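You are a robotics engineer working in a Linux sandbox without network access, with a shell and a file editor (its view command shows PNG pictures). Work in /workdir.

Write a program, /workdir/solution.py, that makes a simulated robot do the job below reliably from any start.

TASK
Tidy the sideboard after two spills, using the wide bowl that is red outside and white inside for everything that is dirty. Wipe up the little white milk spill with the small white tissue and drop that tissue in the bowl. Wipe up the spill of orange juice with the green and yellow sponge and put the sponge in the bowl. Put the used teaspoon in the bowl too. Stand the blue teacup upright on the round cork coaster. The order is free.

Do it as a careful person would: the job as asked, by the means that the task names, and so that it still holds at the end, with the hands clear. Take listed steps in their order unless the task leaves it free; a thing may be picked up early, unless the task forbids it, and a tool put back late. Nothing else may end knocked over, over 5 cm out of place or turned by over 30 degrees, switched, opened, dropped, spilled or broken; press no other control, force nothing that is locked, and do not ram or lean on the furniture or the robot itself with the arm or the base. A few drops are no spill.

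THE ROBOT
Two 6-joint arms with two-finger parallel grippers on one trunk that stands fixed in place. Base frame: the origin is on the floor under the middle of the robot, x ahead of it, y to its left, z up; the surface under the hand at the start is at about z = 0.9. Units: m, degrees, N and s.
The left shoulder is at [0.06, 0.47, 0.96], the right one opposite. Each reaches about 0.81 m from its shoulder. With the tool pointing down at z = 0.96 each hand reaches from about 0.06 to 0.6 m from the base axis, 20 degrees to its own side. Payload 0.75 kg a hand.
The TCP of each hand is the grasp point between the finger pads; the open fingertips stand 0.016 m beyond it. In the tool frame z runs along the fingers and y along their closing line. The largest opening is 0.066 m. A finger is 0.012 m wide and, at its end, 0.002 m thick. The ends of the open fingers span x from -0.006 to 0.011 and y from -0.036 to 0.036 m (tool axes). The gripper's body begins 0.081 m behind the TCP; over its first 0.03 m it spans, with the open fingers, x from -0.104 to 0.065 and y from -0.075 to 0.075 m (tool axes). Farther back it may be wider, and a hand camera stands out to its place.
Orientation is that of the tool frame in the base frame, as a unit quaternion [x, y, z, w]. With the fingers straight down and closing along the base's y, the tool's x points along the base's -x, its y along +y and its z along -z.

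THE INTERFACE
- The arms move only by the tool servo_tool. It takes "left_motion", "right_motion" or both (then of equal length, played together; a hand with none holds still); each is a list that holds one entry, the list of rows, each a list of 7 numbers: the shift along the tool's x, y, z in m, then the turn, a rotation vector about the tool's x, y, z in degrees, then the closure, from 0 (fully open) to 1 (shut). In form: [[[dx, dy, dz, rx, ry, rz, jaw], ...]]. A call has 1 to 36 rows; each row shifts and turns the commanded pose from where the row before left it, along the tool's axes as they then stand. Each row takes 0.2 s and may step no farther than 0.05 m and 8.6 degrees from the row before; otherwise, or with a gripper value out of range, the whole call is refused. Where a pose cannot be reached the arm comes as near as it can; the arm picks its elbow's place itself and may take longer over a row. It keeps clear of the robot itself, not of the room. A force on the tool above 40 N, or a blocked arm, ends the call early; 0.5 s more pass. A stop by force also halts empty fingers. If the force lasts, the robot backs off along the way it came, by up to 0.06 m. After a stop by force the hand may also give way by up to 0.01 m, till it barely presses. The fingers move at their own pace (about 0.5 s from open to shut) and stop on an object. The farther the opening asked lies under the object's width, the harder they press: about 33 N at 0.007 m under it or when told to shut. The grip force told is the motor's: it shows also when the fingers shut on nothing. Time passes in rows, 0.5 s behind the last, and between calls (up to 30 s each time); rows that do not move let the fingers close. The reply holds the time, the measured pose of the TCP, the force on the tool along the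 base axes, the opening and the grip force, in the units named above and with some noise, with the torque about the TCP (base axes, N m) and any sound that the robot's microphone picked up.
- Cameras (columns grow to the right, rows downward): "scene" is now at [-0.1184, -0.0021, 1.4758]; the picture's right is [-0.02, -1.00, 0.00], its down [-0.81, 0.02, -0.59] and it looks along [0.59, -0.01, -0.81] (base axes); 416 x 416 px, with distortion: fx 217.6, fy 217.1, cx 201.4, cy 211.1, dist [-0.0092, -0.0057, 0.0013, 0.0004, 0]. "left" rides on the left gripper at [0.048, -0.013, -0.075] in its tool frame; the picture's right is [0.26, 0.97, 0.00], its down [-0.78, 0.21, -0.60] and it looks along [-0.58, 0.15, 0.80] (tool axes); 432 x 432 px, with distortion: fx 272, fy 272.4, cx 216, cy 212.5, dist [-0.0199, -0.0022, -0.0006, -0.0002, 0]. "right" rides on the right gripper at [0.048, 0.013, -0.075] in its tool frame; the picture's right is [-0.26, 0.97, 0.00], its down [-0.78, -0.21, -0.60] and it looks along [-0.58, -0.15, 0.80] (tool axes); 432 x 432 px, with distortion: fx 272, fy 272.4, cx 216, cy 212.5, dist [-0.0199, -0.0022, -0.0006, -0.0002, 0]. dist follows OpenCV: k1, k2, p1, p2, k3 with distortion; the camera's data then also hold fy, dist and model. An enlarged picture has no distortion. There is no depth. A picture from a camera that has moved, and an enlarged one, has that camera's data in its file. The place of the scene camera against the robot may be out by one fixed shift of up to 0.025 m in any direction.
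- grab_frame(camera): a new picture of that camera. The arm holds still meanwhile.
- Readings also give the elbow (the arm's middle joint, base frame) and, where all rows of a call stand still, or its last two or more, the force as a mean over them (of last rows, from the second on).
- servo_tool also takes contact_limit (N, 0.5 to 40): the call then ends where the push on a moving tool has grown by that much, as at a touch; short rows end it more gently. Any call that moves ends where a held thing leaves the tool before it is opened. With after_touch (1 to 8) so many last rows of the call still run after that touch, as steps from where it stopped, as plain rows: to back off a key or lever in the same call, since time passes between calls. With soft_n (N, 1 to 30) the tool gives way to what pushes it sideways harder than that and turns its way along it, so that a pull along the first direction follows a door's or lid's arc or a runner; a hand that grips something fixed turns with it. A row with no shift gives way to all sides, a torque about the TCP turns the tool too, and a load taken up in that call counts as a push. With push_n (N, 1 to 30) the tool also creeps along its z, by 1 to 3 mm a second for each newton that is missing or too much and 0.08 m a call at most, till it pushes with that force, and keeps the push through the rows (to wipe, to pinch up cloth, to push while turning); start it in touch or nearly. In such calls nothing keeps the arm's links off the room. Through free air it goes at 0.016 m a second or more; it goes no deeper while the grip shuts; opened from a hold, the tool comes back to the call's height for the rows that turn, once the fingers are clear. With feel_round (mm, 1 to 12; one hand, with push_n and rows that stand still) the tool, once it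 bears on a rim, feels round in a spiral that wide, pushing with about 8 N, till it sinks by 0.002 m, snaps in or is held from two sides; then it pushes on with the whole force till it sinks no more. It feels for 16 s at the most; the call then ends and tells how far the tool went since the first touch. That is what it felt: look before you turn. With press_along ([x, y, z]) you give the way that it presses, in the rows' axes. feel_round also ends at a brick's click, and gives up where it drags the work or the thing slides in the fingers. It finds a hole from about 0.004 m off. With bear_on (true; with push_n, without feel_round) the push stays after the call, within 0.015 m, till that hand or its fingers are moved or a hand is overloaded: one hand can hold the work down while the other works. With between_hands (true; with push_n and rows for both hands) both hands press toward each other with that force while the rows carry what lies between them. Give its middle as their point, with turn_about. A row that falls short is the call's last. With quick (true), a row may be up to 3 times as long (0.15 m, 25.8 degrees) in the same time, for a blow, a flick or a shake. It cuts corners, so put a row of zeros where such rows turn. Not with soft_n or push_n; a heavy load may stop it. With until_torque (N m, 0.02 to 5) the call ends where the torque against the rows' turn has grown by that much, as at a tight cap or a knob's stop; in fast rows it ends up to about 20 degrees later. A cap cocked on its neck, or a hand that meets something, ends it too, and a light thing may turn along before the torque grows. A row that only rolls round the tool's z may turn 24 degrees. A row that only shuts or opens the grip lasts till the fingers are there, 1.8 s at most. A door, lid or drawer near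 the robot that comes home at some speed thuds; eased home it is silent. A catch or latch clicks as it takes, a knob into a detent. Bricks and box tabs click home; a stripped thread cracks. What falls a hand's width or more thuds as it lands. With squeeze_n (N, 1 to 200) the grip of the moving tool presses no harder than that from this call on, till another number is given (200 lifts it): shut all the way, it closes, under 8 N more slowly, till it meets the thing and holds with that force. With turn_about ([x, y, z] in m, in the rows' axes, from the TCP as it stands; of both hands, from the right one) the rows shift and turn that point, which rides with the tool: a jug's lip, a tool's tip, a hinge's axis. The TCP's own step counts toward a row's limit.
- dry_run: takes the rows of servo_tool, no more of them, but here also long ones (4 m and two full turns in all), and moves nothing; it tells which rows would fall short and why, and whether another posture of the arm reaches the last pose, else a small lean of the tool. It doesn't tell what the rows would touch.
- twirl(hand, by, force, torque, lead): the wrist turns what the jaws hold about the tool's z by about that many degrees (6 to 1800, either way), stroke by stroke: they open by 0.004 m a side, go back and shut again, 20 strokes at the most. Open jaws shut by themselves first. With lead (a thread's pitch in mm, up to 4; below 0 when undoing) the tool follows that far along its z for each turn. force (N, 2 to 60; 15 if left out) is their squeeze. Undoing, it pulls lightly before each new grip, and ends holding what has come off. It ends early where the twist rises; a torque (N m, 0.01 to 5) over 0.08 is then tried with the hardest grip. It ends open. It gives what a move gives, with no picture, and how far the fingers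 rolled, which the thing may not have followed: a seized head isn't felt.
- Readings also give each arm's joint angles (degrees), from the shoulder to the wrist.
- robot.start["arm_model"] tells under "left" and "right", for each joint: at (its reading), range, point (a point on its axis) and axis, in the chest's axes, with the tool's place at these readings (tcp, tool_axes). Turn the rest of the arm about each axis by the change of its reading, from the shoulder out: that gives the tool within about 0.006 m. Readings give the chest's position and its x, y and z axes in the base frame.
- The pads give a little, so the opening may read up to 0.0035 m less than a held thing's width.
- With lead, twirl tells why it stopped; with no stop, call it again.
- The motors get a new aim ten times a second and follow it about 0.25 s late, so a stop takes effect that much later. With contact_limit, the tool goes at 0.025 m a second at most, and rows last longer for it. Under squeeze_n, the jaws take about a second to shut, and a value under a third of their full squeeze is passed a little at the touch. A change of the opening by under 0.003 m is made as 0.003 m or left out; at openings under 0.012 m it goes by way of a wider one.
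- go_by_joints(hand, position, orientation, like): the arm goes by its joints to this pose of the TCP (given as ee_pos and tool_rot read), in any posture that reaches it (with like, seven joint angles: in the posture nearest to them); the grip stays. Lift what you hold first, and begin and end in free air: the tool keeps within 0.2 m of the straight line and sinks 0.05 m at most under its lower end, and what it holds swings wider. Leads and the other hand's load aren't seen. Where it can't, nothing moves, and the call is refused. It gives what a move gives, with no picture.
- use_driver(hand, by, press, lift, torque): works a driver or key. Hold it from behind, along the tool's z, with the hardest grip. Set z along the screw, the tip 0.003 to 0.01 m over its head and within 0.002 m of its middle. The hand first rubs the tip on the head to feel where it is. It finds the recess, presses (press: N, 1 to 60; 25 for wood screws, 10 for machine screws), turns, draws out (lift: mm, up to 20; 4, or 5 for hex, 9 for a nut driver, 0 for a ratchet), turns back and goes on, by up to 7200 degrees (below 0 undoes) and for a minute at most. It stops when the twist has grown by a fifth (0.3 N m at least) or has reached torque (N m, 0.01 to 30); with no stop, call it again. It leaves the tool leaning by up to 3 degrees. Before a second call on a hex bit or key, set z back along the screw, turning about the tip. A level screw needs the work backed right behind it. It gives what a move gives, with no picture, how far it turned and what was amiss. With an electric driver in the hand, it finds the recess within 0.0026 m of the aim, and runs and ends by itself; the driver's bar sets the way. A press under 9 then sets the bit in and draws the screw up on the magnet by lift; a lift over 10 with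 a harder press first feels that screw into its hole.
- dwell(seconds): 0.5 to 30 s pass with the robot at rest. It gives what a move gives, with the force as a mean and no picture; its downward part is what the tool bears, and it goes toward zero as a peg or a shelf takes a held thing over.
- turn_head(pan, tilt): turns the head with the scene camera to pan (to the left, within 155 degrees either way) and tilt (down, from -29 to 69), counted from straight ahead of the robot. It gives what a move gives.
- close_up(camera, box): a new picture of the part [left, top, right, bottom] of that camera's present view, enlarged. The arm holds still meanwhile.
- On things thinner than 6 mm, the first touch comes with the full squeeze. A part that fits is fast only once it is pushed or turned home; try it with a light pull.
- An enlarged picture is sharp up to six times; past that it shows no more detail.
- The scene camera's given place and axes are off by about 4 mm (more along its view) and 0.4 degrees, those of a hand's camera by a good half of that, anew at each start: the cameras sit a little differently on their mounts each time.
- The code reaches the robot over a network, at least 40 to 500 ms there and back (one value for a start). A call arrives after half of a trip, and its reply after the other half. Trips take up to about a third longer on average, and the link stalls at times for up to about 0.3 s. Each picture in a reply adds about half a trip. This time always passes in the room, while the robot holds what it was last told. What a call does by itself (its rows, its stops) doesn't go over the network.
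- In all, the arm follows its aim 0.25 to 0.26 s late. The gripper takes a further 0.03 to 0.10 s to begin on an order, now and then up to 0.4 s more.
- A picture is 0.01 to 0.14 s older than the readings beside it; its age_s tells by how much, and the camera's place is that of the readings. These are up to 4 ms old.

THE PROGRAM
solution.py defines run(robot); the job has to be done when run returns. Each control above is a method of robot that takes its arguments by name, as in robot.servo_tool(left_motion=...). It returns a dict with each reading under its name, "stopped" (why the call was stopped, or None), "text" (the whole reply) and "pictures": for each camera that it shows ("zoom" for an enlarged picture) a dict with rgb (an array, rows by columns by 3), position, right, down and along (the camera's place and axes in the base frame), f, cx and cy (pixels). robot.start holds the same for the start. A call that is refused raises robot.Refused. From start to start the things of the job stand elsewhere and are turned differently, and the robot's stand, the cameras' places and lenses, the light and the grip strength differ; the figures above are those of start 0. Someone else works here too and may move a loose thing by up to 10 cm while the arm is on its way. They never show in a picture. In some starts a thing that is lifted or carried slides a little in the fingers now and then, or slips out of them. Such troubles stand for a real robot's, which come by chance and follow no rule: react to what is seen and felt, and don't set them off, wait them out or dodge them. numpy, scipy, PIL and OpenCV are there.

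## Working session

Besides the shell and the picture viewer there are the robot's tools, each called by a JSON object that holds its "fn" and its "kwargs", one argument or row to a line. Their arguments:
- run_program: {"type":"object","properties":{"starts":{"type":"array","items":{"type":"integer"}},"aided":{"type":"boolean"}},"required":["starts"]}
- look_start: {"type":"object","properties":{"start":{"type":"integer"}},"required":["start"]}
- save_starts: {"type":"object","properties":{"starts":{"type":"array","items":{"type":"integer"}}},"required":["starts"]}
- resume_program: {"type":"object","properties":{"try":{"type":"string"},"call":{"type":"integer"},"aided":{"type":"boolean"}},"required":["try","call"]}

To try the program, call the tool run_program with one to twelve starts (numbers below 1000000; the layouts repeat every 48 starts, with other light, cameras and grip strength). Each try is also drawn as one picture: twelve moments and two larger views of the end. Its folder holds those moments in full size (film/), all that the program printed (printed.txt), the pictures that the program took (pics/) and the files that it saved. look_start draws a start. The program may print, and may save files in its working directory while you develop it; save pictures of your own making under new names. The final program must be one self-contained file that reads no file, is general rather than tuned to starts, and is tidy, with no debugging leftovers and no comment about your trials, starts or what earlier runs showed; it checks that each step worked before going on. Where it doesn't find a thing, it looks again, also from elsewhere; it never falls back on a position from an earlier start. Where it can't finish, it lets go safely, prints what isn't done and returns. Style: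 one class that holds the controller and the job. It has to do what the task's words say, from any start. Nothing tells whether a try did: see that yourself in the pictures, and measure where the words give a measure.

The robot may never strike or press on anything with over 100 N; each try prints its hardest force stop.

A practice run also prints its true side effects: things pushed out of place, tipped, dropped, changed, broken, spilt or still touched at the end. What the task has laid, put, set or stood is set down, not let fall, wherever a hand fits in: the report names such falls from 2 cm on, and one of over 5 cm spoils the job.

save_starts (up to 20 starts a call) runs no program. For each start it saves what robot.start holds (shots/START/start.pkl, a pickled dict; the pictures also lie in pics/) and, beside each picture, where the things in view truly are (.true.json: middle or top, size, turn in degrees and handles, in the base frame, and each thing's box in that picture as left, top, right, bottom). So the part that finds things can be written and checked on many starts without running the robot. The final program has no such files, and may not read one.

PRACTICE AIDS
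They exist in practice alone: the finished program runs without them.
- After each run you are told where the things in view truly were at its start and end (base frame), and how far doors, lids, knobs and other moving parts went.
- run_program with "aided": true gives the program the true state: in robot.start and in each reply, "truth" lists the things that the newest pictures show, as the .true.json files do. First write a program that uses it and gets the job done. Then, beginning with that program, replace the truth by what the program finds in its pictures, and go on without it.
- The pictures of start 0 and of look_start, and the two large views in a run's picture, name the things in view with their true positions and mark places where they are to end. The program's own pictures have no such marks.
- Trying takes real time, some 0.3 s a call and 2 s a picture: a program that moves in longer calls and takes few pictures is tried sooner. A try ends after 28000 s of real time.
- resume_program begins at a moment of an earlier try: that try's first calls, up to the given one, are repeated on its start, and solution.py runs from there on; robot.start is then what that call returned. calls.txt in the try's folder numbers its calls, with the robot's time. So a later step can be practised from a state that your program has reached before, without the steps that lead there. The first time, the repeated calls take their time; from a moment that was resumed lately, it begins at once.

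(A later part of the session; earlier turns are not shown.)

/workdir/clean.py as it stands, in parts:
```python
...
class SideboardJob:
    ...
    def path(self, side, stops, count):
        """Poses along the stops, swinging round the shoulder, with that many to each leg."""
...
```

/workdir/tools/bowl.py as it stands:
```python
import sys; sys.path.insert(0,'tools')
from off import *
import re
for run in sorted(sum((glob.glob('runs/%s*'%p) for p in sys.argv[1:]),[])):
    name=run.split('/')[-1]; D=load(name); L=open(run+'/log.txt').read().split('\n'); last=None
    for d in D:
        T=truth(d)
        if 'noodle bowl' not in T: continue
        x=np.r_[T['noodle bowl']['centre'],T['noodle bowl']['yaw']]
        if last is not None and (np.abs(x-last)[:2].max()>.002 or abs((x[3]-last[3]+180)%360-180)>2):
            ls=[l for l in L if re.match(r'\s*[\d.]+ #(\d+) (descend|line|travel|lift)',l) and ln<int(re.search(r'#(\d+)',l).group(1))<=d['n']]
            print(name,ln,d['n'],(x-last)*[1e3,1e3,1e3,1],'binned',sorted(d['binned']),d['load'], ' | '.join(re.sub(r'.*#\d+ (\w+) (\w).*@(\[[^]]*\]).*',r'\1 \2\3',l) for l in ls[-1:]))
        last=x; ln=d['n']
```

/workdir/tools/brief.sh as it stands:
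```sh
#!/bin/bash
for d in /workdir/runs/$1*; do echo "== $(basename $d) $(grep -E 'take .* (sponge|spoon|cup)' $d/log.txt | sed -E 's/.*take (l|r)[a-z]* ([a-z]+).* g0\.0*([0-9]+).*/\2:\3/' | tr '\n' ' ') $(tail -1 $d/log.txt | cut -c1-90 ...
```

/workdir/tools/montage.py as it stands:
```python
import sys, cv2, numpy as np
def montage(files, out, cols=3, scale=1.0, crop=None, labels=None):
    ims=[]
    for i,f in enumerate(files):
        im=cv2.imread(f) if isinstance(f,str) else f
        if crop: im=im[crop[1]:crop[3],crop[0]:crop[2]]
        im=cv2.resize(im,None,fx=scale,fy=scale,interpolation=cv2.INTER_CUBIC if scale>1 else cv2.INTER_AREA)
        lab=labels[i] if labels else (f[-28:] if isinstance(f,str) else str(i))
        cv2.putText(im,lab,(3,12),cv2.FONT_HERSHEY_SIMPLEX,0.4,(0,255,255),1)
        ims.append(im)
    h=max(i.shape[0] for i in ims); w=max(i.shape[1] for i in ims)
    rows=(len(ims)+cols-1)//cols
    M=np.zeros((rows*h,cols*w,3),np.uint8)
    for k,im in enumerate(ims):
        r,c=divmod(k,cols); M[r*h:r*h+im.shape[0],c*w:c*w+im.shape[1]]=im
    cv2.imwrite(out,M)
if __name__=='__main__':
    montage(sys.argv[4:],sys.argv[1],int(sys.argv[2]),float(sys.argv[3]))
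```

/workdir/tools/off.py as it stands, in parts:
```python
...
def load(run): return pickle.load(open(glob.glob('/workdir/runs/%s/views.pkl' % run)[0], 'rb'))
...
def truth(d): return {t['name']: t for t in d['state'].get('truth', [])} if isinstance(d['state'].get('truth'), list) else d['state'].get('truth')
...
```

{"fn": "run_program", "kwargs": {
  "starts": [960,962,963,966,967,968,970,971,972,973,974,975],
  "aided": true
}}

```text
start 960: the program ran to its end; ended at 372 s after 293 calls; force stops 0; side effects: none; picture: runs/047_start960/film.png
truly, at the start (base frame, m): small tissue middle [0.409, -0.133, 0.905], its own corners [[0.348, -0.113, 0.9], [0.39, -0.201, 0.9], [0.475, -0.163, 0.906], [0.429, -0.067, 0.9]], 92% lying open; noodle bowl middle [0.344, 0.038, 0.942], turned 87.0 degrees; teaspoon middle [0.536, 0.386, 0.907], turned -96.0 degrees; sponge middle [0.336, 0.201, 0.916]; teacup middle [0.3, -0.286, 0.931], turned -30.0 degrees; coaster top [0.545, 0.035, 0.906], turned -52.0 degrees; spare vacuum jug middle [0.595, -0.455, 1.067], turned 107.0 degrees; purple towel middle [0.578, -0.618, 1.111], its own corners [[0.589, -0.356, 0.903], [0.48, -0.931, 0.906], [0.689, -0.972, 1.101], [0.701, -0.31, 1.101]], 24% lying open; spare vacuum jug middle [0.595, -0.63, 1.067], turned 107.0 degrees; coaster middle [0.545, 0.035, 0.903], turned -52.0 degrees; spare vacuum jug middle [0.594, -0.805, 1.055], turned 107.0 degrees; water jug lid middle [0.552, 0.57, 1.226], turned to -0.0 degrees (shut 0.0, open 80.0)
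truly, at the end (base frame, m): noodle bowl middle [0.342, 0.037, 0.942], turned 90.0 degrees; teaspoon middle [0.34, 0.008, 0.949], turned 64.0 degrees; sponge middle [0.342, 0.045, 0.958]; teacup middle [0.567, 0.035, 0.937], turned -14.0 degrees; coaster top [0.545, 0.035, 0.906], turned -52.0 degrees; water jug lid middle [0.552, 0.57, 1.226], turned to -0.0 degrees (shut 0.0, open 80.0); water jug middle [0.532, 0.574, 1.058], turned -11.0 degrees; purple towel middle [0.578, -0.618, 1.111], its own corners [[0.589, -0.356, 0.903], [0.48, -0.931, 0.906], [0.689, -0.972, 1.101], [0.701, -0.31, 1.101]], 24% lying open; spare vacuum jug middle [0.595, -0.63, 1.067], turned 107.0 degrees
truly, parts that move: water jug lid turns from 0 (shut) to 80 (open) degrees: -0 at the start, -0 to -0 on the way, -0 at the end; jug end drawer slides from 0 (shut) to 268 (open) mm: 0 at the start, 0 to 0 on the way, 0 at the end; centre drawer slides from 0 (shut) to 268 (open) mm: 0 at the start, 0 to 0 on the way, 0 at the end; towel end drawer slides from 0 (shut) to 268 (open) mm: 0 at the start, 0 to 0 on the way, 0 at the end

start 962: the program ran to its end; ended at 492 s after 347 calls; force stops 0; side effects: none; picture: runs/047_start962/film.png
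truly, at the start (base frame, m): small tissue middle [0.409, -0.083, 0.905], its own corners [[0.348, -0.063, 0.9], [0.39, -0.151, 0.9], [0.475, -0.113, 0.906], [0.429, -0.017, 0.9]], 92% lying open; noodle bowl middle [0.37, 0.09, 0.942], turned -90.0 degrees; teaspoon middle [0.422, 0.249, 0.907], turned -159.0 degrees; sponge middle [0.279, 0.252, 0.916]; teacup middle [0.324, -0.213, 0.931], turned -16.0 degrees; coaster top [0.612, 0.156, 0.906], turned -77.0 degrees; purple towel middle [0.578, -0.568, 1.111], its own corners [[0.589, -0.306, 0.903], [0.48, -0.881, 0.906], [0.689, -0.922, 1.101], [0.701, -0.26, 1.101]], 24% lying open; spare vacuum jug middle [0.595, -0.405, 1.067], turned 107.0 degrees; spare vacuum jug middle [0.595, -0.58, 1.067], turned 107.0 degrees; spare vacuum jug middle [0.594, -0.755, 1.055], turned 107.0 degrees; coaster middle [0.612, 0.156, 0.903], turned -77.0 degrees
truly, at the end (base frame, m): small tissue middle [0.33, 0.091, 0.929], its own corners [[0.332, 0.114, 0.931], [0.315, 0.094, 0.939], [0.338, 0.059, 0.938], [0.335, 0.104, 0.917]], 19% lying open; noodle bowl middle [0.37, 0.09, 0.942], turned -90.0 degrees; teaspoon middle [0.378, 0.116, 0.947], turned -108.0 degrees; sponge middle [0.37, 0.081, 0.958]; teacup middle [0.61, 0.167, 0.937], turned 79.0 degrees; water jug lid middle [0.552, 0.62, 1.226], turned to -0.0 degrees (shut 0.0, open 80.0); water jug middle [0.532, 0.624, 1.058], turned -11.0 degrees; purple towel middle [0.578, -0.568, 1.111], its own corners [[0.589, -0.306, 0.903], [0.48, -0.881, 0.906], [0.689, -0.922, 1.101], [0.701, -0.26, 1.101]], 24% lying open; spare vacuum jug middle [0.595, -0.58, 1.067], turned 107.0 degrees; spare vacuum jug middle [0.594, -0.755, 1.055], turned 107.0 degrees
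truly, parts that move: water jug lid turns from 0 (shut) to 80 (open) degrees: -0 at the start, -0 to -0 on the way, -0 at the end; jug end drawer slides from 0 (shut) to 268 (open) mm: 0 at the start, 0 to 0 on the way, 0 at the end; centre drawer slides from 0 (shut) to 268 (open) mm: 0 at the start, 0 to 0 on the way, 0 at the end

start 963: the program ran to its end; ended at 531 s after 349 calls; force stops 0; side effects: none; picture: runs/047_start963/film.png
truly, at the start (base frame, m): small tissue middle [0.409, -0.083, 0.905], its own corners [[0.348, -0.063, 0.9], [0.39, -0.151, 0.9], [0.475, -0.113, 0.906], [0.429, -0.017, 0.9]], 92% lying open; noodle bowl middle [0.315, 0.095, 0.942], turned 96.0 degrees; teaspoon middle [0.472, 0.271, 0.907], turned 85.0 degrees; sponge middle [0.314, 0.27, 0.916]; teacup middle [0.395, -0.236, 0.931], turned -74.0 degrees; coaster top [0.575, 0.143, 0.906], turned 74.0 degrees; purple towel middle [0.578, -0.568, 1.111], its own corners [[0.589, -0.306, 0.903], [0.48, -0.881, 0.906], [0.689, -0.922, 1.101], [0.701, -0.26, 1.101]], 24% lying open; spare vacuum jug middle [0.595, -0.405, 1.067], turned 107.0 degrees; spare vacuum jug middle [0.595, -0.58, 1.067], turned 107.0 degrees; coaster middle [0.575, 0.143, 0.903], turned 74.0 degrees; spare vacuum jug middle [0.594, -0.755, 1.055], turned 107.0 degrees
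truly, at the end (base frame, m): noodle bowl middle [0.315, 0.095, 0.942], turned 96.0 degrees; teaspoon middle [0.278, 0.064, 0.951], turned 49.0 degrees; sponge middle [0.316, 0.102, 0.956]; teacup middle [0.58, 0.14, 0.937], turned -31.0 degrees; water jug lid middle [0.552, 0.62, 1.226], turned to -0.0 degrees (shut 0.0, open 80.0); water jug middle [0.532, 0.624, 1.058], turned -11.0 degrees; purple towel middle [0.578, -0.568, 1.111], its own corners [[0.589, -0.306, 0.903], [0.48, -0.881, 0.906], [0.689, -0.922, 1.101], [0.701, -0.26, 1.101]], 24% lying open
truly, parts that move: water jug lid turns from 0 (shut) to 80 (open) degrees: -0 at the start, -0 to -0 on the way, -0 at the end; jug end drawer slides from 0 (shut) to 268 (open) mm: 0 at the start, 0 to 0 on the way, 0 at the end; centre drawer slides from 0 (shut) to 268 (open) mm: 0 at the start, 0 to 0 on the way, 0 at the end

start 966: the program ran to its end; ended at 381 s after 314 calls; force stops 0; side effects: none; picture: runs/047_start966/film.png
truly, at the start (base frame, m): small tissue middle [0.409, 0.017, 0.905], its own corners [[0.348, 0.037, 0.9], [0.39, -0.051, 0.9], [0.475, -0.013, 0.906], [0.429, 0.083, 0.9]], 92% lying open; noodle bowl middle [0.37, 0.19, 0.942], turned -90.0 degrees; teaspoon middle [0.549, 0.35, 0.907], turned -26.0 degrees; sponge middle [0.339, 0.368, 0.916]; teacup middle [0.334, -0.136, 0.931], turned -165.0 degrees; coaster top [0.571, 0.19, 0.906], turned -96.0 degrees; purple towel middle [0.578, -0.468, 1.111], its own corners [[0.589, -0.206, 0.903], [0.48, -0.781, 0.906], [0.689, -0.822, 1.101], [0.701, -0.16, 1.101]], 24% lying open; spare vacuum jug middle [0.595, -0.48, 1.067], turned 107.0 degrees; spare vacuum jug middle [0.594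, -0.655, 1.055], turned 107.0 degrees; coaster middle [0.571, 0.19, 0.903], turned -96.0 degrees; towel end drawer middle [0.404, -0.53, 0.748], slid to 0.0 (shut 0.0, open 0.268)
truly, at the end (base frame, m): small tissue middle [0.347, 0.157, 0.93], its own corners [[0.322, 0.161, 0.938], [0.364, 0.138, 0.937], [0.384, 0.166, 0.908], [0.327, 0.17, 0.928]], 21% lying open; noodle bowl middle [0.37, 0.19, 0.942], turned -90.0 degrees; teaspoon middle [0.326, 0.196, 0.955], turned 5.0 degrees; sponge middle [0.381, 0.181, 0.96]; teacup middle [0.56, 0.187, 0.937], turned -165.0 degrees; water jug lid middle [0.552, 0.72, 1.226], turned to -0.0 degrees (shut 0.0, open 80.0); water jug middle [0.532, 0.724, 1.058], turned -11.0 degrees; spare vacuum jug middle [0.594, -0.655, 1.055], turned 107.0 degrees; wooden serving board middle [0.25, -1.02, 0.909], turned -86.0 degrees
truly, parts that move: towel end drawer slides from 0 (shut) to 268 (open) mm: 0 at the start, 0 to 0 on the way, 0 at the end; water jug lid turns from 0 (shut) to 80 (open) degrees: -0 at the start, -0 to -0 on the way, -0 at the end; jug end drawer slides from 0 (shut) to 268 (open) mm: 0 at the start, 0 to 0 on the way, 0 at the end; centre drawer slides from 0 (shut) to 268 (open) mm: 0 at the start, 0 to 0 on the way, 0 at the end

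start 967: the program ran to its end; ended at 455 s after 328 calls; force stops 0; side effects: none; picture: runs/047_start967/film.png
truly, at the start (base frame, m): small tissue middle [0.459, -0.083, 0.905], its own corners [[0.398, -0.063, 0.9], [0.44, -0.151, 0.9], [0.525, -0.113, 0.906], [0.479, -0.017, 0.9]], 92% lying open; noodle bowl middle [0.42, 0.09, 0.942], turned -90.0 degrees; teaspoon middle [0.507, 0.304, 0.907], turned 108.0 degrees; sponge middle [0.331, 0.259, 0.916]; teacup middle [0.375, -0.225, 0.931], turned 34.0 degrees; coaster top [0.644, 0.215, 0.906], turned 47.0 degrees; purple towel middle [0.628, -0.568, 1.111], its own corners [[0.639, -0.306, 0.903], [0.53, -0.881, 0.906], [0.739, -0.922, 1.101], [0.751, -0.26, 1.101]], 24% lying open; spare vacuum jug middle [0.645, -0.405, 1.067], turned 107.0 degrees; spare vacuum jug middle [0.645, -0.58, 1.067], turned 107.0 degrees
truly, at the end (base frame, m): small tissue middle [0.405, 0.072, 0.918], its own corners [[0.388, 0.087, 0.908], [0.388, 0.052, 0.931], [0.42, 0.044, 0.927], [0.416, 0.073, 0.914]], 16% lying open; noodle bowl middle [0.42, 0.09, 0.942], turned -90.0 degrees; teaspoon middle [0.453, 0.078, 0.951], turned 138.0 degrees; sponge middle [0.415, 0.081, 0.959]; teacup middle [0.642, 0.228, 0.937], turned 93.0 degrees; water jug lid middle [0.602, 0.62, 1.226], turned to -0.0 degrees (shut 0.0, open 80.0); water jug middle [0.582, 0.624, 1.058], turned -11.0 degrees
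truly, parts that move: water jug lid turns from 0 (shut) to 80 (open) degrees: -0 at the start, -0 to -0 on the way, -0 at the end; jug end drawer slides from 0 (shut) to 268 (open) mm: 0 at the start, 0 to 0 on the way, 0 at the end; centre drawer slides from 0 (shut) to 268 (open) mm: 0 at the start, 0 to 0 on the way, 0 at the end; towel end drawer slides from 0 (shut) to 268 (open) mm: 0 at the start, 0 to 0 on the way, 0 at the end

start 968: the program ran to its end; ended at 478 s after 327 calls; force stops 0; side effects: none; picture: runs/047_start968/film.png
truly, at the start (base frame, m): small tissue middle [0.409, -0.083, 0.905], its own corners [[0.348, -0.063, 0.9], [0.39, -0.151, 0.9], [0.475, -0.113, 0.906], [0.429, -0.017, 0.9]], 92% lying open; noodle bowl middle [0.37, 0.09, 0.942], turned -90.0 degrees; teaspoon middle [0.444, 0.446, 0.907], turned -84.0 degrees; sponge middle [0.35, 0.262, 0.916]; teacup middle [0.35, -0.227, 0.931], turned -119.0 degrees; coaster top [0.602, 0.109, 0.906], turned 95.0 degrees; purple towel middle [0.578, -0.568, 1.111], its own corners [[0.589, -0.306, 0.903], [0.48, -0.881, 0.906], [0.689, -0.922, 1.101], [0.701, -0.26, 1.101]], 24% lying open; spare vacuum jug middle [0.595, -0.405, 1.067], turned 107.0 degrees; spare vacuum jug middle [0.595, -0.58, 1.067], turned 107.0 degrees; spare vacuum jug middle [0.594, -0.755, 1.055], turned 107.0 degrees; coaster middle [0.602, 0.109, 0.903], turned 95.0 degrees
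truly, at the end (base frame, m): small tissue middle [0.359, 0.073, 0.917], its own corners [[0.35, 0.072, 0.908], [0.376, 0.067, 0.908], [0.394, 0.067, 0.913], [0.347, 0.086, 0.915]], 16% lying open; noodle bowl middle [0.37, 0.09, 0.942], turned -90.0 degrees; teaspoon middle [0.396, 0.074, 0.948], turned 150.0 degrees; sponge middle [0.368, 0.085, 0.955]; teacup middle [0.592, 0.097, 0.937], turned -110.0 degrees; water jug lid middle [0.552, 0.62, 1.226], turned to -0.0 degrees (shut 0.0, open 80.0); water jug middle [0.532, 0.624, 1.058], turned -11.0 degrees; purple towel middle [0.578, -0.568, 1.111], its own corners [[0.589, -0.306, 0.903], [0.48, -0.881, 0.906], [0.689, -0.922, 1.101], [0.701, -0.26, 1.101]], 24% lying open; spare vacuum jug middle [0.594, -0.755, 1.055], turned 107.0 degrees
truly, parts that move: water jug lid turns from 0 (shut) to 80 (open) degrees: -0 at the start, -0 to -0 on the way, -0 at the end; jug end drawer slides from 0 (shut) to 268 (open) mm: 0 at the start, 0 to 0 on the way, 0 at the end; centre drawer slides from 0 (shut) to 268 (open) mm: 0 at the start, 0 to 0 on the way, 0 at the end; towel end drawer slides from 0 (shut) to 268 (open) mm: 0 at the start, 0 to 0 on the way, 0 at the end

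start 970: the program ran to its end; ended at 402 s after 333 calls; force stops 0; side effects: none; picture: runs/047_start970/film.png
truly, at the start (base frame, m): small tissue middle [0.409, -0.083, 0.905], its own corners [[0.348, -0.063, 0.9], [0.39, -0.151, 0.9], [0.475, -0.113, 0.906], [0.429, -0.017, 0.9]], 92% lying open; noodle bowl middle [0.375, 0.082, 0.942], turned 180.0 degrees; teaspoon middle [0.536, 0.274, 0.907], turned 165.0 degrees; sponge middle [0.342, 0.252, 0.916]; teacup middle [0.33, -0.237, 0.931], turned -37.0 degrees; coaster top [0.584, 0.157, 0.906], turned -170.0 degrees; purple towel middle [0.578, -0.568, 1.111], its own corners [[0.589, -0.306, 0.903], [0.48, -0.881, 0.906], [0.689, -0.922, 1.101], [0.701, -0.26, 1.101]], 24% lying open; spare vacuum jug middle [0.595, -0.405, 1.067], turned 107.0 degrees; spare vacuum jug middle [0.595, -0.58, 1.067], turned 107.0 degrees; coaster middle [0.584, 0.157, 0.903], turned -170.0 degrees; spare vacuum jug middle [0.594, -0.755, 1.055], turned 107.0 degrees
truly, at the end (base frame, m): small tissue middle [0.353, 0.067, 0.926], its own corners [[0.331, 0.071, 0.927], [0.329, 0.046, 0.944], [0.369, 0.036, 0.945], [0.351, 0.06, 0.912]], 21% lying open; noodle bowl middle [0.376, 0.082, 0.942], turned -179.0 degrees; teaspoon middle [0.402, 0.091, 0.947], turned -157.0 degrees; sponge middle [0.384, 0.102, 0.964]; teacup middle [0.598, 0.153, 0.937], turned 1.0 degrees; water jug lid middle [0.552, 0.62, 1.226], turned to -0.0 degrees (shut 0.0, open 80.0); water jug middle [0.532, 0.624, 1.058], turned -11.0 degrees; purple towel middle [0.578, -0.568, 1.111], its own corners [[0.589, -0.306, 0.903], [0.48, -0.881, 0.906], [0.689, -0.922, 1.101], [0.701, -0.26, 1.101]], 24%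 lying open; spare vacuum jug middle [0.594, -0.755, 1.055], turned 107.0 degrees; spare vacuum jug middle [0.595, -0.58, 1.067], turned 107.0 degrees
truly, parts that move: water jug lid turns from 0 (shut) to 80 (open) degrees: -0 at the start, -0 to -0 on the way, -0 at the end; jug end drawer slides from 0 (shut) to 268 (open) mm: 0 at the start, 0 to 0 on the way, 0 at the end; centre drawer slides from 0 (shut) to 268 (open) mm: 0 at the start, 0 to 0 on the way, 0 at the end

start 971: the program ran to its end; ended at 416 s after 291 calls; force stops 0; side effects: none; picture: runs/047_start971/film.png
truly, at the start (base frame, m): small tissue middle [0.409, -0.083, 0.905], its own corners [[0.348, -0.063, 0.9], [0.39, -0.151, 0.9], [0.475, -0.113, 0.906], [0.429, -0.017, 0.9]], 92% lying open; noodle bowl middle [0.37, 0.09, 0.942], turned -90.0 degrees; teaspoon middle [0.49, 0.373, 0.907], turned -55.0 degrees; sponge middle [0.323, 0.236, 0.916]; teacup middle [0.283, -0.156, 0.931], turned -87.0 degrees; coaster top [0.578, 0.217, 0.906], turned 42.0 degrees; purple towel middle [0.578, -0.568, 1.111], its own corners [[0.589, -0.306, 0.903], [0.48, -0.881, 0.906], [0.689, -0.922, 1.101], [0.701, -0.26, 1.101]], 24% lying open; spare vacuum jug middle [0.595, -0.405, 1.067], turned 107.0 degrees; spare vacuum jug middle [0.595, -0.58, 1.067], turned 107.0 degrees; coaster middle [0.578, 0.217, 0.903], turned 42.0 degrees; spare vacuum jug middle [0.594, -0.755, 1.055], turned 107.0 degrees
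truly, at the end (base frame, m): small tissue middle [0.362, 0.071, 0.922], its own corners [[0.339, 0.087, 0.927], [0.359, 0.06, 0.926], [0.397, 0.05, 0.929], [0.334, 0.068, 0.929]], 17% lying open; noodle bowl middle [0.37, 0.09, 0.942], turned -90.0 degrees; teaspoon middle [0.386, 0.114, 0.947], turned -134.0 degrees; sponge middle [0.362, 0.09, 0.956]; teacup middle [0.595, 0.21, 0.937], turned -38.0 degrees; coaster top [0.578, 0.218, 0.906], turned 41.0 degrees; water jug lid middle [0.552, 0.62, 1.226], turned to -0.0 degrees (shut 0.0, open 80.0); water jug middle [0.532, 0.624, 1.058], turned -11.0 degrees; purple towel middle [0.578, -0.568, 1.111], its own corners [[0.589, -0.306, 0.903], [0.48, -0.881, 0.906], [0.689, -0.922, 1.101], [0.701, -0.26, 1.101]], 24% lying open; spare vacuum jug middle [0.594, -0.755, 1.055], turned 107.0 degrees; spare vacuum jug middle [0.595, -0.58, 1.067], turned 107.0 degrees
truly, parts that move: water jug lid turns from 0 (shut) to 80 (open) degrees: -0 at the start, -0 to -0 on the way, -0 at the end; jug end drawer slides from 0 (shut) to 268 (open) mm: 0 at the start, 0 to 0 on the way, 0 at the end; centre drawer slides from 0 (shut) to 268 (open) mm: 0 at the start, 0 to 0 on the way, 0 at the end

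start 972: the program ran to its end; ended at 464 s after 306 calls; force stops 0; side effects: none; picture: runs/047_start972/film.png
truly, at the start (base frame, m): small tissue middle [0.409, -0.133, 0.905], its own corners [[0.348, -0.113, 0.9], [0.39, -0.201, 0.9], [0.475, -0.163, 0.906], [0.429, -0.067, 0.9]], 92% lying open; noodle bowl middle [0.37, 0.04, 0.942], turned -90.0 degrees; teaspoon middle [0.568, 0.352, 0.907], turned -98.0 degrees; sponge middle [0.339, 0.209, 0.916]; teacup middle [0.284, -0.148, 0.931], turned 97.0 degrees; coaster top [0.561, 0.074, 0.906], turned -112.0 degrees; spare vacuum jug middle [0.595, -0.455, 1.067], turned 107.0 degrees; purple towel middle [0.578, -0.618, 1.111], its own corners [[0.589, -0.356, 0.903], [0.48, -0.931, 0.906], [0.689, -0.972, 1.101], [0.701, -0.31, 1.101]], 24% lying open; spare vacuum jug middle [0.595, -0.63, 1.067], turned 107.0 degrees; coaster middle [0.561, 0.074, 0.903], turned -112.0 degrees; water jug lid middle [0.552, 0.57, 1.226], turned to -0.0 degrees (shut 0.0, open 80.0); spare vacuum jug middle [0.594, -0.805, 1.055], turned 107.0 degrees
truly, at the end (base frame, m): small tissue middle [0.359, 0.039, 0.926], its own corners [[0.325, 0.036, 0.926], [0.353, 0.015, 0.951], [0.387, 0.015, 0.918], [0.356, 0.055, 0.909]], 20% lying open; noodle bowl middle [0.37, 0.04, 0.942], turned -90.0 degrees; teaspoon middle [0.343, 0.016, 0.951], turned 45.0 degrees; sponge middle [0.369, 0.037, 0.954]; teacup middle [0.559, 0.085, 0.937], turned 100.0 degrees; water jug lid middle [0.552, 0.57, 1.226], turned to -0.0 degrees (shut 0.0, open 80.0); water jug middle [0.532, 0.574, 1.058], turned -11.0 degrees; purple towel middle [0.578, -0.618, 1.111], its own corners [[0.589, -0.356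, 0.903], [0.48, -0.931, 0.906], [0.689, -0.972, 1.101], [0.701, -0.31, 1.101]], 24% lying open; spare vacuum jug middle [0.595, -0.63, 1.067], turned 107.0 degrees
truly, parts that move: water jug lid turns from 0 (shut) to 80 (open) degrees: -0 at the start, -0 to -0 on the way, -0 at the end; jug end drawer slides from 0 (shut) to 268 (open) mm: 0 at the start, 0 to 0 on the way, 0 at the end; centre drawer slides from 0 (shut) to 268 (open) mm: 0 at the start, 0 to 0 on the way, 0 at the end

start 973: the program ran to its end; ended at 438 s after 340 calls; force stops 0; side effects: none; picture: runs/047_start973/film.png
truly, at the start (base frame, m): small tissue middle [0.409, -0.183, 0.905], its own corners [[0.348, -0.163, 0.9], [0.39, -0.251, 0.9], [0.475, -0.213, 0.906], [0.429, -0.117, 0.9]], 92% lying open; noodle bowl middle [0.37, -0.01, 0.942], turned -90.0 degrees; teaspoon middle [0.579, 0.25, 0.907], turned -51.0 degrees; sponge middle [0.303, 0.139, 0.916]; teacup middle [0.308, -0.333, 0.931], turned -109.0 degrees; coaster top [0.601, 0.102, 0.906], turned -177.0 degrees; coaster middle [0.601, 0.102, 0.903], turned -177.0 degrees; centre drawer middle [0.404, -0.189, 0.748], slid to 0.0 (shut 0.0, open 0.268)
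truly, at the end (base frame, m): small tissue middle [0.361, -0.019, 0.921], its own corners [[0.342, 0.003, 0.908], [0.366, -0.048, 0.919], [0.397, -0.025, 0.915], [0.359, -0.007, 0.916]], 19% lying open; noodle bowl middle [0.37, -0.01, 0.942], turned -90.0 degrees; teaspoon middle [0.354, 0.013, 0.947], turned -49.0 degrees; sponge middle [0.367, -0.017, 0.956]; teacup middle [0.588, 0.083, 0.937], turned -101.0 degrees; purple towel middle [0.577, -0.668, 1.111], its own corners [[0.589, -0.406, 0.903], [0.48, -0.981, 0.906], [0.689, -1.022, 1.101], [0.701, -0.36, 1.101]], 24% lying open; water jug lid middle [0.552, 0.52, 1.226], turned to -0.0 degrees (shut 0.0, open 80.0); water jug middle [0.533, 0.523, 1.058], turned -11.0 degrees; spare vacuum jug middle [0.595, -0.68, 1.067], turned 107.0 degrees
truly, parts that move: centre drawer slides from 0 (shut) to 268 (open) mm: 0 at the start, 0 to 0 on the way, 0 at the end; water jug lid turns from 0 (shut) to 80 (open) degrees: -0 at the start, -0 to -0 on the way, -0 at the end; jug end drawer slides from 0 (shut) to 268 (open) mm: 0 at the start, 0 to 0 on the way, 0 at the end; towel end drawer slides from 0 (shut) to 268 (open) mm: 0 at the start, 0 to 0 on the way, 0 at the end

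start 974: the program ran to its end; ended at 491 s after 331 calls; force stops 0; side effects: none; picture: runs/047_start974/film.png
truly, at the start (base frame, m): small tissue middle [0.409, -0.083, 0.905], its own corners [[0.348, -0.063, 0.9], [0.39, -0.151, 0.9], [0.475, -0.113, 0.906], [0.429, -0.017, 0.9]], 92% lying open; noodle bowl middle [0.37, 0.09, 0.942], turned -90.0 degrees; teaspoon middle [0.474, 0.426, 0.907], turned -89.0 degrees; sponge middle [0.405, 0.262, 0.916]; teacup middle [0.304, -0.203, 0.931], turned 175.0 degrees; coaster top [0.605, 0.109, 0.906], turned -115.0 degrees; purple towel middle [0.578, -0.568, 1.111], its own corners [[0.589, -0.306, 0.903], [0.48, -0.881, 0.906], [0.689, -0.922, 1.101], [0.701, -0.26, 1.101]], 24% lying open; spare vacuum jug middle [0.595, -0.405, 1.067], turned 107.0 degrees; spare vacuum jug middle [0.595, -0.58, 1.067], turned 107.0 degrees; spare vacuum jug middle [0.594, -0.755, 1.055], turned 107.0 degrees; coaster middle [0.605, 0.109, 0.903], turned -115.0 degrees
truly, at the end (base frame, m): small tissue middle [0.37, 0.083, 0.928], its own corners [[0.351, 0.087, 0.925], [0.367, 0.056, 0.914], [0.399, 0.073, 0.912], [0.371, 0.104, 0.908]], 20% lying open; noodle bowl middle [0.37, 0.09, 0.942], turned -90.0 degrees; teaspoon middle [0.361, 0.057, 0.949], turned 100.0 degrees; sponge middle [0.369, 0.092, 0.958]; teacup middle [0.598, 0.121, 0.937], turned 116.0 degrees; water jug lid middle [0.552, 0.62, 1.226], turned to -0.0 degrees (shut 0.0, open 80.0); water jug middle [0.532, 0.624, 1.058], turned -11.0 degrees; purple towel middle [0.578, -0.568, 1.111], its own corners [[0.589, -0.306, 0.903], [0.48, -0.881, 0.906], [0.689, -0.922, 1.101], [0.701, -0.26, 1.101]], 24% lying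 open; spare vacuum jug middle [0.595, -0.58, 1.067], turned 107.0 degrees; spare vacuum jug middle [0.594, -0.755, 1.055], turned 107.0 degrees
truly, parts that move: water jug lid turns from 0 (shut) to 80 (open) degrees: -0 at the start, -0 to -0 on the way, -0 at the end; jug end drawer slides from 0 (shut) to 268 (open) mm: 0 at the start, 0 to 0 on the way, 0 at the end; centre drawer slides from 0 (shut) to 268 (open) mm: 0 at the start, 0 to 0 on the way, 0 at the end; towel end drawer slides from 0 (shut) to 268 (open) mm: 0 at the start, 0 to 0 on the way, 0 at the end

start 975: the program ran to its end; ended at 405 s after 292 calls; force stops 0; side effects: none; picture: runs/047_start975/film.png
truly, at the start (base frame, m): small tissue middle [0.409, -0.083, 0.905], its own corners [[0.348, -0.063, 0.9], [0.39, -0.151, 0.9], [0.475, -0.113, 0.906], [0.429, -0.017, 0.9]], 92% lying open; noodle bowl middle [0.34, 0.085, 0.942], turned -87.0 degrees; teaspoon middle [0.532, 0.438, 0.907], turned 145.0 degrees; sponge middle [0.337, 0.248, 0.916]; teacup middle [0.282, -0.124, 0.931], turned -79.0 degrees; coaster top [0.562, 0.221, 0.906], turned 111.0 degrees; purple towel middle [0.578, -0.568, 1.111], its own corners [[0.589, -0.306, 0.903], [0.48, -0.881, 0.906], [0.689, -0.922, 1.101], [0.701, -0.26, 1.101]], 24% lying open; spare vacuum jug middle [0.595, -0.405, 1.067], turned 107.0 degrees; spare vacuum jug middle [0.595, -0.58, 1.067], turned 107.0 degrees; coaster middle [0.562, 0.221, 0.903], turned 111.0 degrees; spare vacuum jug middle [0.594, -0.755, 1.055], turned 107.0 degrees
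truly, at the end (base frame, m): noodle bowl middle [0.34, 0.085, 0.942], turned -87.0 degrees; teaspoon middle [0.317, 0.065, 0.948], turned 30.0 degrees; sponge middle [0.321, 0.081, 0.964]; teacup middle [0.573, 0.219, 0.937], turned -29.0 degrees; coaster top [0.563, 0.221, 0.906], turned 111.0 degrees; water jug lid middle [0.552, 0.62, 1.226], turned to -0.0 degrees (shut 0.0, open 80.0); water jug middle [0.532, 0.624, 1.058], turned -11.0 degrees; purple towel middle [0.578, -0.568, 1.111], its own corners [[0.589, -0.306, 0.903], [0.48, -0.881, 0.906], [0.689, -0.922, 1.101], [0.701, -0.26, 1.101]], 24% lying open; spare vacuum jug middle [0.595, -0.58, 1.067], turned 107.0 degrees; spare vacuum jug middle [0.594, -0.755, 1.055], turned 107.0 degrees
truly, parts that move: water jug lid turns from 0 (shut) to 80 (open) degrees: -0 at the start, -0 to -0 on the way, -0 at the end; jug end drawer slides from 0 (shut) to 268 (open) mm: 0 at the start, 0 to 0 on the way, 0 at the end; centre drawer slides from 0 (shut) to 268 (open) mm: 0 at the start, 0 to 0 on the way, 0 at the end
```

```bash
cd /workdir && tools/brief.sh 047; python tools/bowl.py 047 | cut -c1-200; cat runs/047*/printed.txt; grep -h -E 'clinging|sponge_hooked' runs/047*/log.txt | sed -E 's/.*(clinging|sponge_hooked).*-> ([-A-Za-z0-9.]+).*/\2/' | tr '\n' ' '
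```

```text
== 047_start960 spoon:20 sponge:87 cup:48  done ['spoon', 'tissue', 'sponge', 'cup'] ['juice', 'milk'] cpu 37
== 047_start962 spoon:57 sponge:87 cup:36 cup:63  done ['spoon', 'tissue', 'sponge', 'cup'] ['juice', 'milk'] cpu 51
  91.5 #76 in_place  -> False spoon
== 047_start963 spoon:51 sponge:86 cup:38 cup:61  done ['spoon', 'tissue', 'sponge', 'cup'] ['juice', 'milk'] cpu 53
 106.7 #76 in_place  -> False spoon
== 047_start966 spoon:50 sponge:111 cup:76  done ['spoon', 'tissue', 'sponge', 'cup'] ['juice', 'milk'] cpu 38
  83.1 #76 in_place  -> False spoon
== 047_start967 spoon:53 sponge:86 cup:24 cup:44  done ['spoon', 'tissue', 'sponge', 'cup'] ['juice', 'milk'] cpu 44
== 047_start968 spoon:57 sponge:104 cup:27 cup:57  done ['spoon', 'tissue', 'sponge', 'cup'] ['juice', 'milk'] cpu 47
== 047_start970 spoon:60 sponge:85 cup:30 cup:53  done ['spoon', 'tissue', 'sponge', 'cup'] ['juice', 'milk'] cpu 45
== 047_start971 spoon:61 sponge:86 cup:54  done ['spoon', 'tissue', 'sponge', 'cup'] ['juice', 'milk'] cpu 36
== 047_start972 spoon:55 sponge:74 cup:59  done ['spoon', 'tissue', 'sponge', 'cup'] ['juice', 'milk'] cpu 36
== 047_start973 spoon:61 sponge:111 cup:34 cup:68  done ['spoon', 'tissue', 'sponge', 'cup'] ['juice', 'milk'] cpu 46
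== 047_start974 spoon:56 sponge:102 cup:26 cup:45  done ['spoon', 'tissue', 'sponge', 'cup'] ['juice', 'milk'] cpu 42
== 047_start975 spoon:57 sponge:75 cup:34  done ['spoon', 'tissue', 'sponge', 'cup'] ['juice', 'milk'] cpu 36
047_start960 243 248 [-2. -1.  0.  3.] binned ['sponge', 'spoon', 'tissue'] {'left': None, 'right': None} lift l[0.291 0.030 1.016 h45 r1 l-16]
047_start973 93 105 [-3.  2.  3.  0.] binned [] {'left': 'spoon', 'right': None} descend l[0.337 0.021 0.971 h-45 r0 l11]
047_start973 105 113 [ 3. -2. -3.  0.] binned ['spoon'] {'left': None, 'right': None} travel l[0.170 0.660 1.152 h60 r-1 l-1]
-252.0 False -240.0 False -574.0 False -453.0 False -129.0 False -267.0 False -642.0 False -466.0 False -119.0 False -174.0 False 184.0 False -214.0 False 
```

```bash
cd /workdir && cat tools/ends.py; python tools/ends.py /tmp/ends.png 047
```

```text
"""first and last head-camera strips of final-build runs"""
import sys,glob,cv2,json,numpy as np
rows=[]
for run in sorted(sum((glob.glob('/workdir/runs/%s*'%p) for p in sys.argv[2:]),[])):
    Z=sorted(glob.glob(run+'/pics/*_zoom.png'),key=lambda f:int(f.split('/')[-1].split('_')[0]))
    def strip(t):
        im=np.hstack([cv2.imread(t[k]) for k in (0,2,1)])[90:400,250:1000]
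        return np.uint8(255*(im/255.)**.75)
    a,b=strip(Z[6:9]),strip(Z[-3:])
    r=np.hstack([a,b]); cv2.putText(r,run.split('/')[-1],(5,18),0,.6,(255,255,255),2); rows.append(r)
cv2.imwrite(sys.argv[1],np.vstack(rows))
```

View /tmp/ends.png

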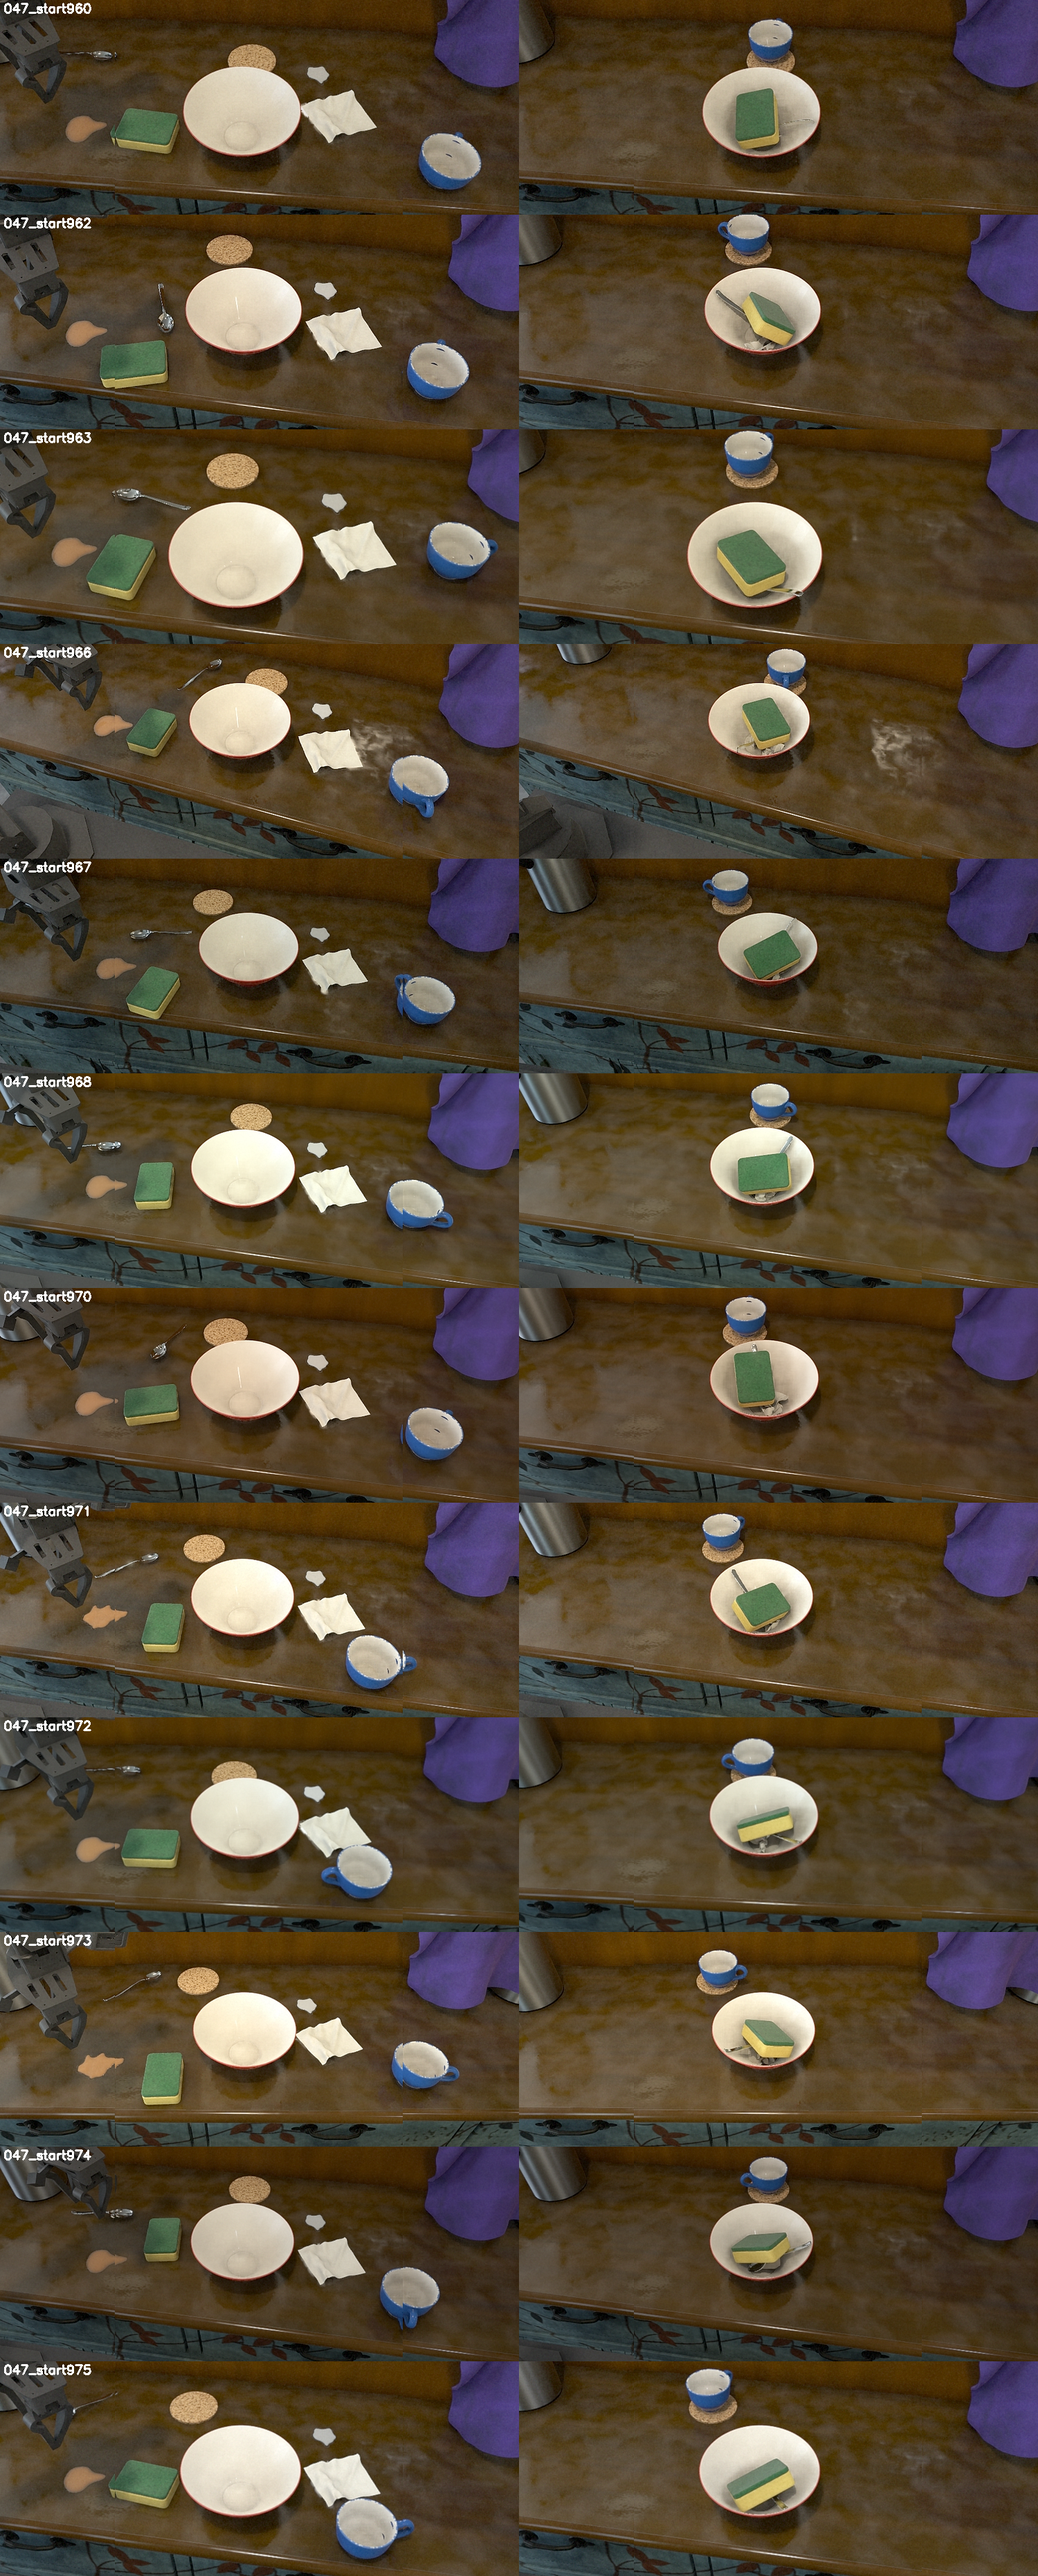

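```bash
cd /workdir && python - <<'EOF'
import sys; sys.path.insert(0,'/workdir/tools')
from off import *
for r in ('960','963','975'):
    D=load('047_start'+r); L=[(d['n'],truth(d)['small tissue']['centre'],truth(d).get('noodle bowl',{}).get('centre')) for d in D if 'small tissue' in truth(d)]
    print(r,L[-1],'of',D[-1]['n'])
D=load('047_start974')
import re
l=[x for x in open('runs/047_start974/log.txt') if 'clinging' in x][0]; n=int(re.search(r'#(\d+)',l).group(1)); print(l)
V=[d for d in D if d['cam']!='scene' and d['n']<=n][-2:]
print([(d['n'],truth(d).get('small tissue',{}).get('centre')) for d in V])
cv2.imwrite('/tmp/c.png',np.hstack([cv2.imdecode(d['pic']['rgb'],1)[...,::-1] for d in V]))
EOF
```

```text
960 (293, [0.349, 0.03, 0.928], [0.342, 0.037, 0.942]) of 293
963 (349, [0.339, 0.09, 0.916], [0.315, 0.095, 0.942]) of 349
975 (292, [0.36, 0.071, 0.929], [0.34, 0.085, 0.942]) of 292
 248.3 #175 clinging  -> 184.0

[(172, [0.37, 0.084, 0.929]), (175, [0.37, 0.084, 0.929])]
```

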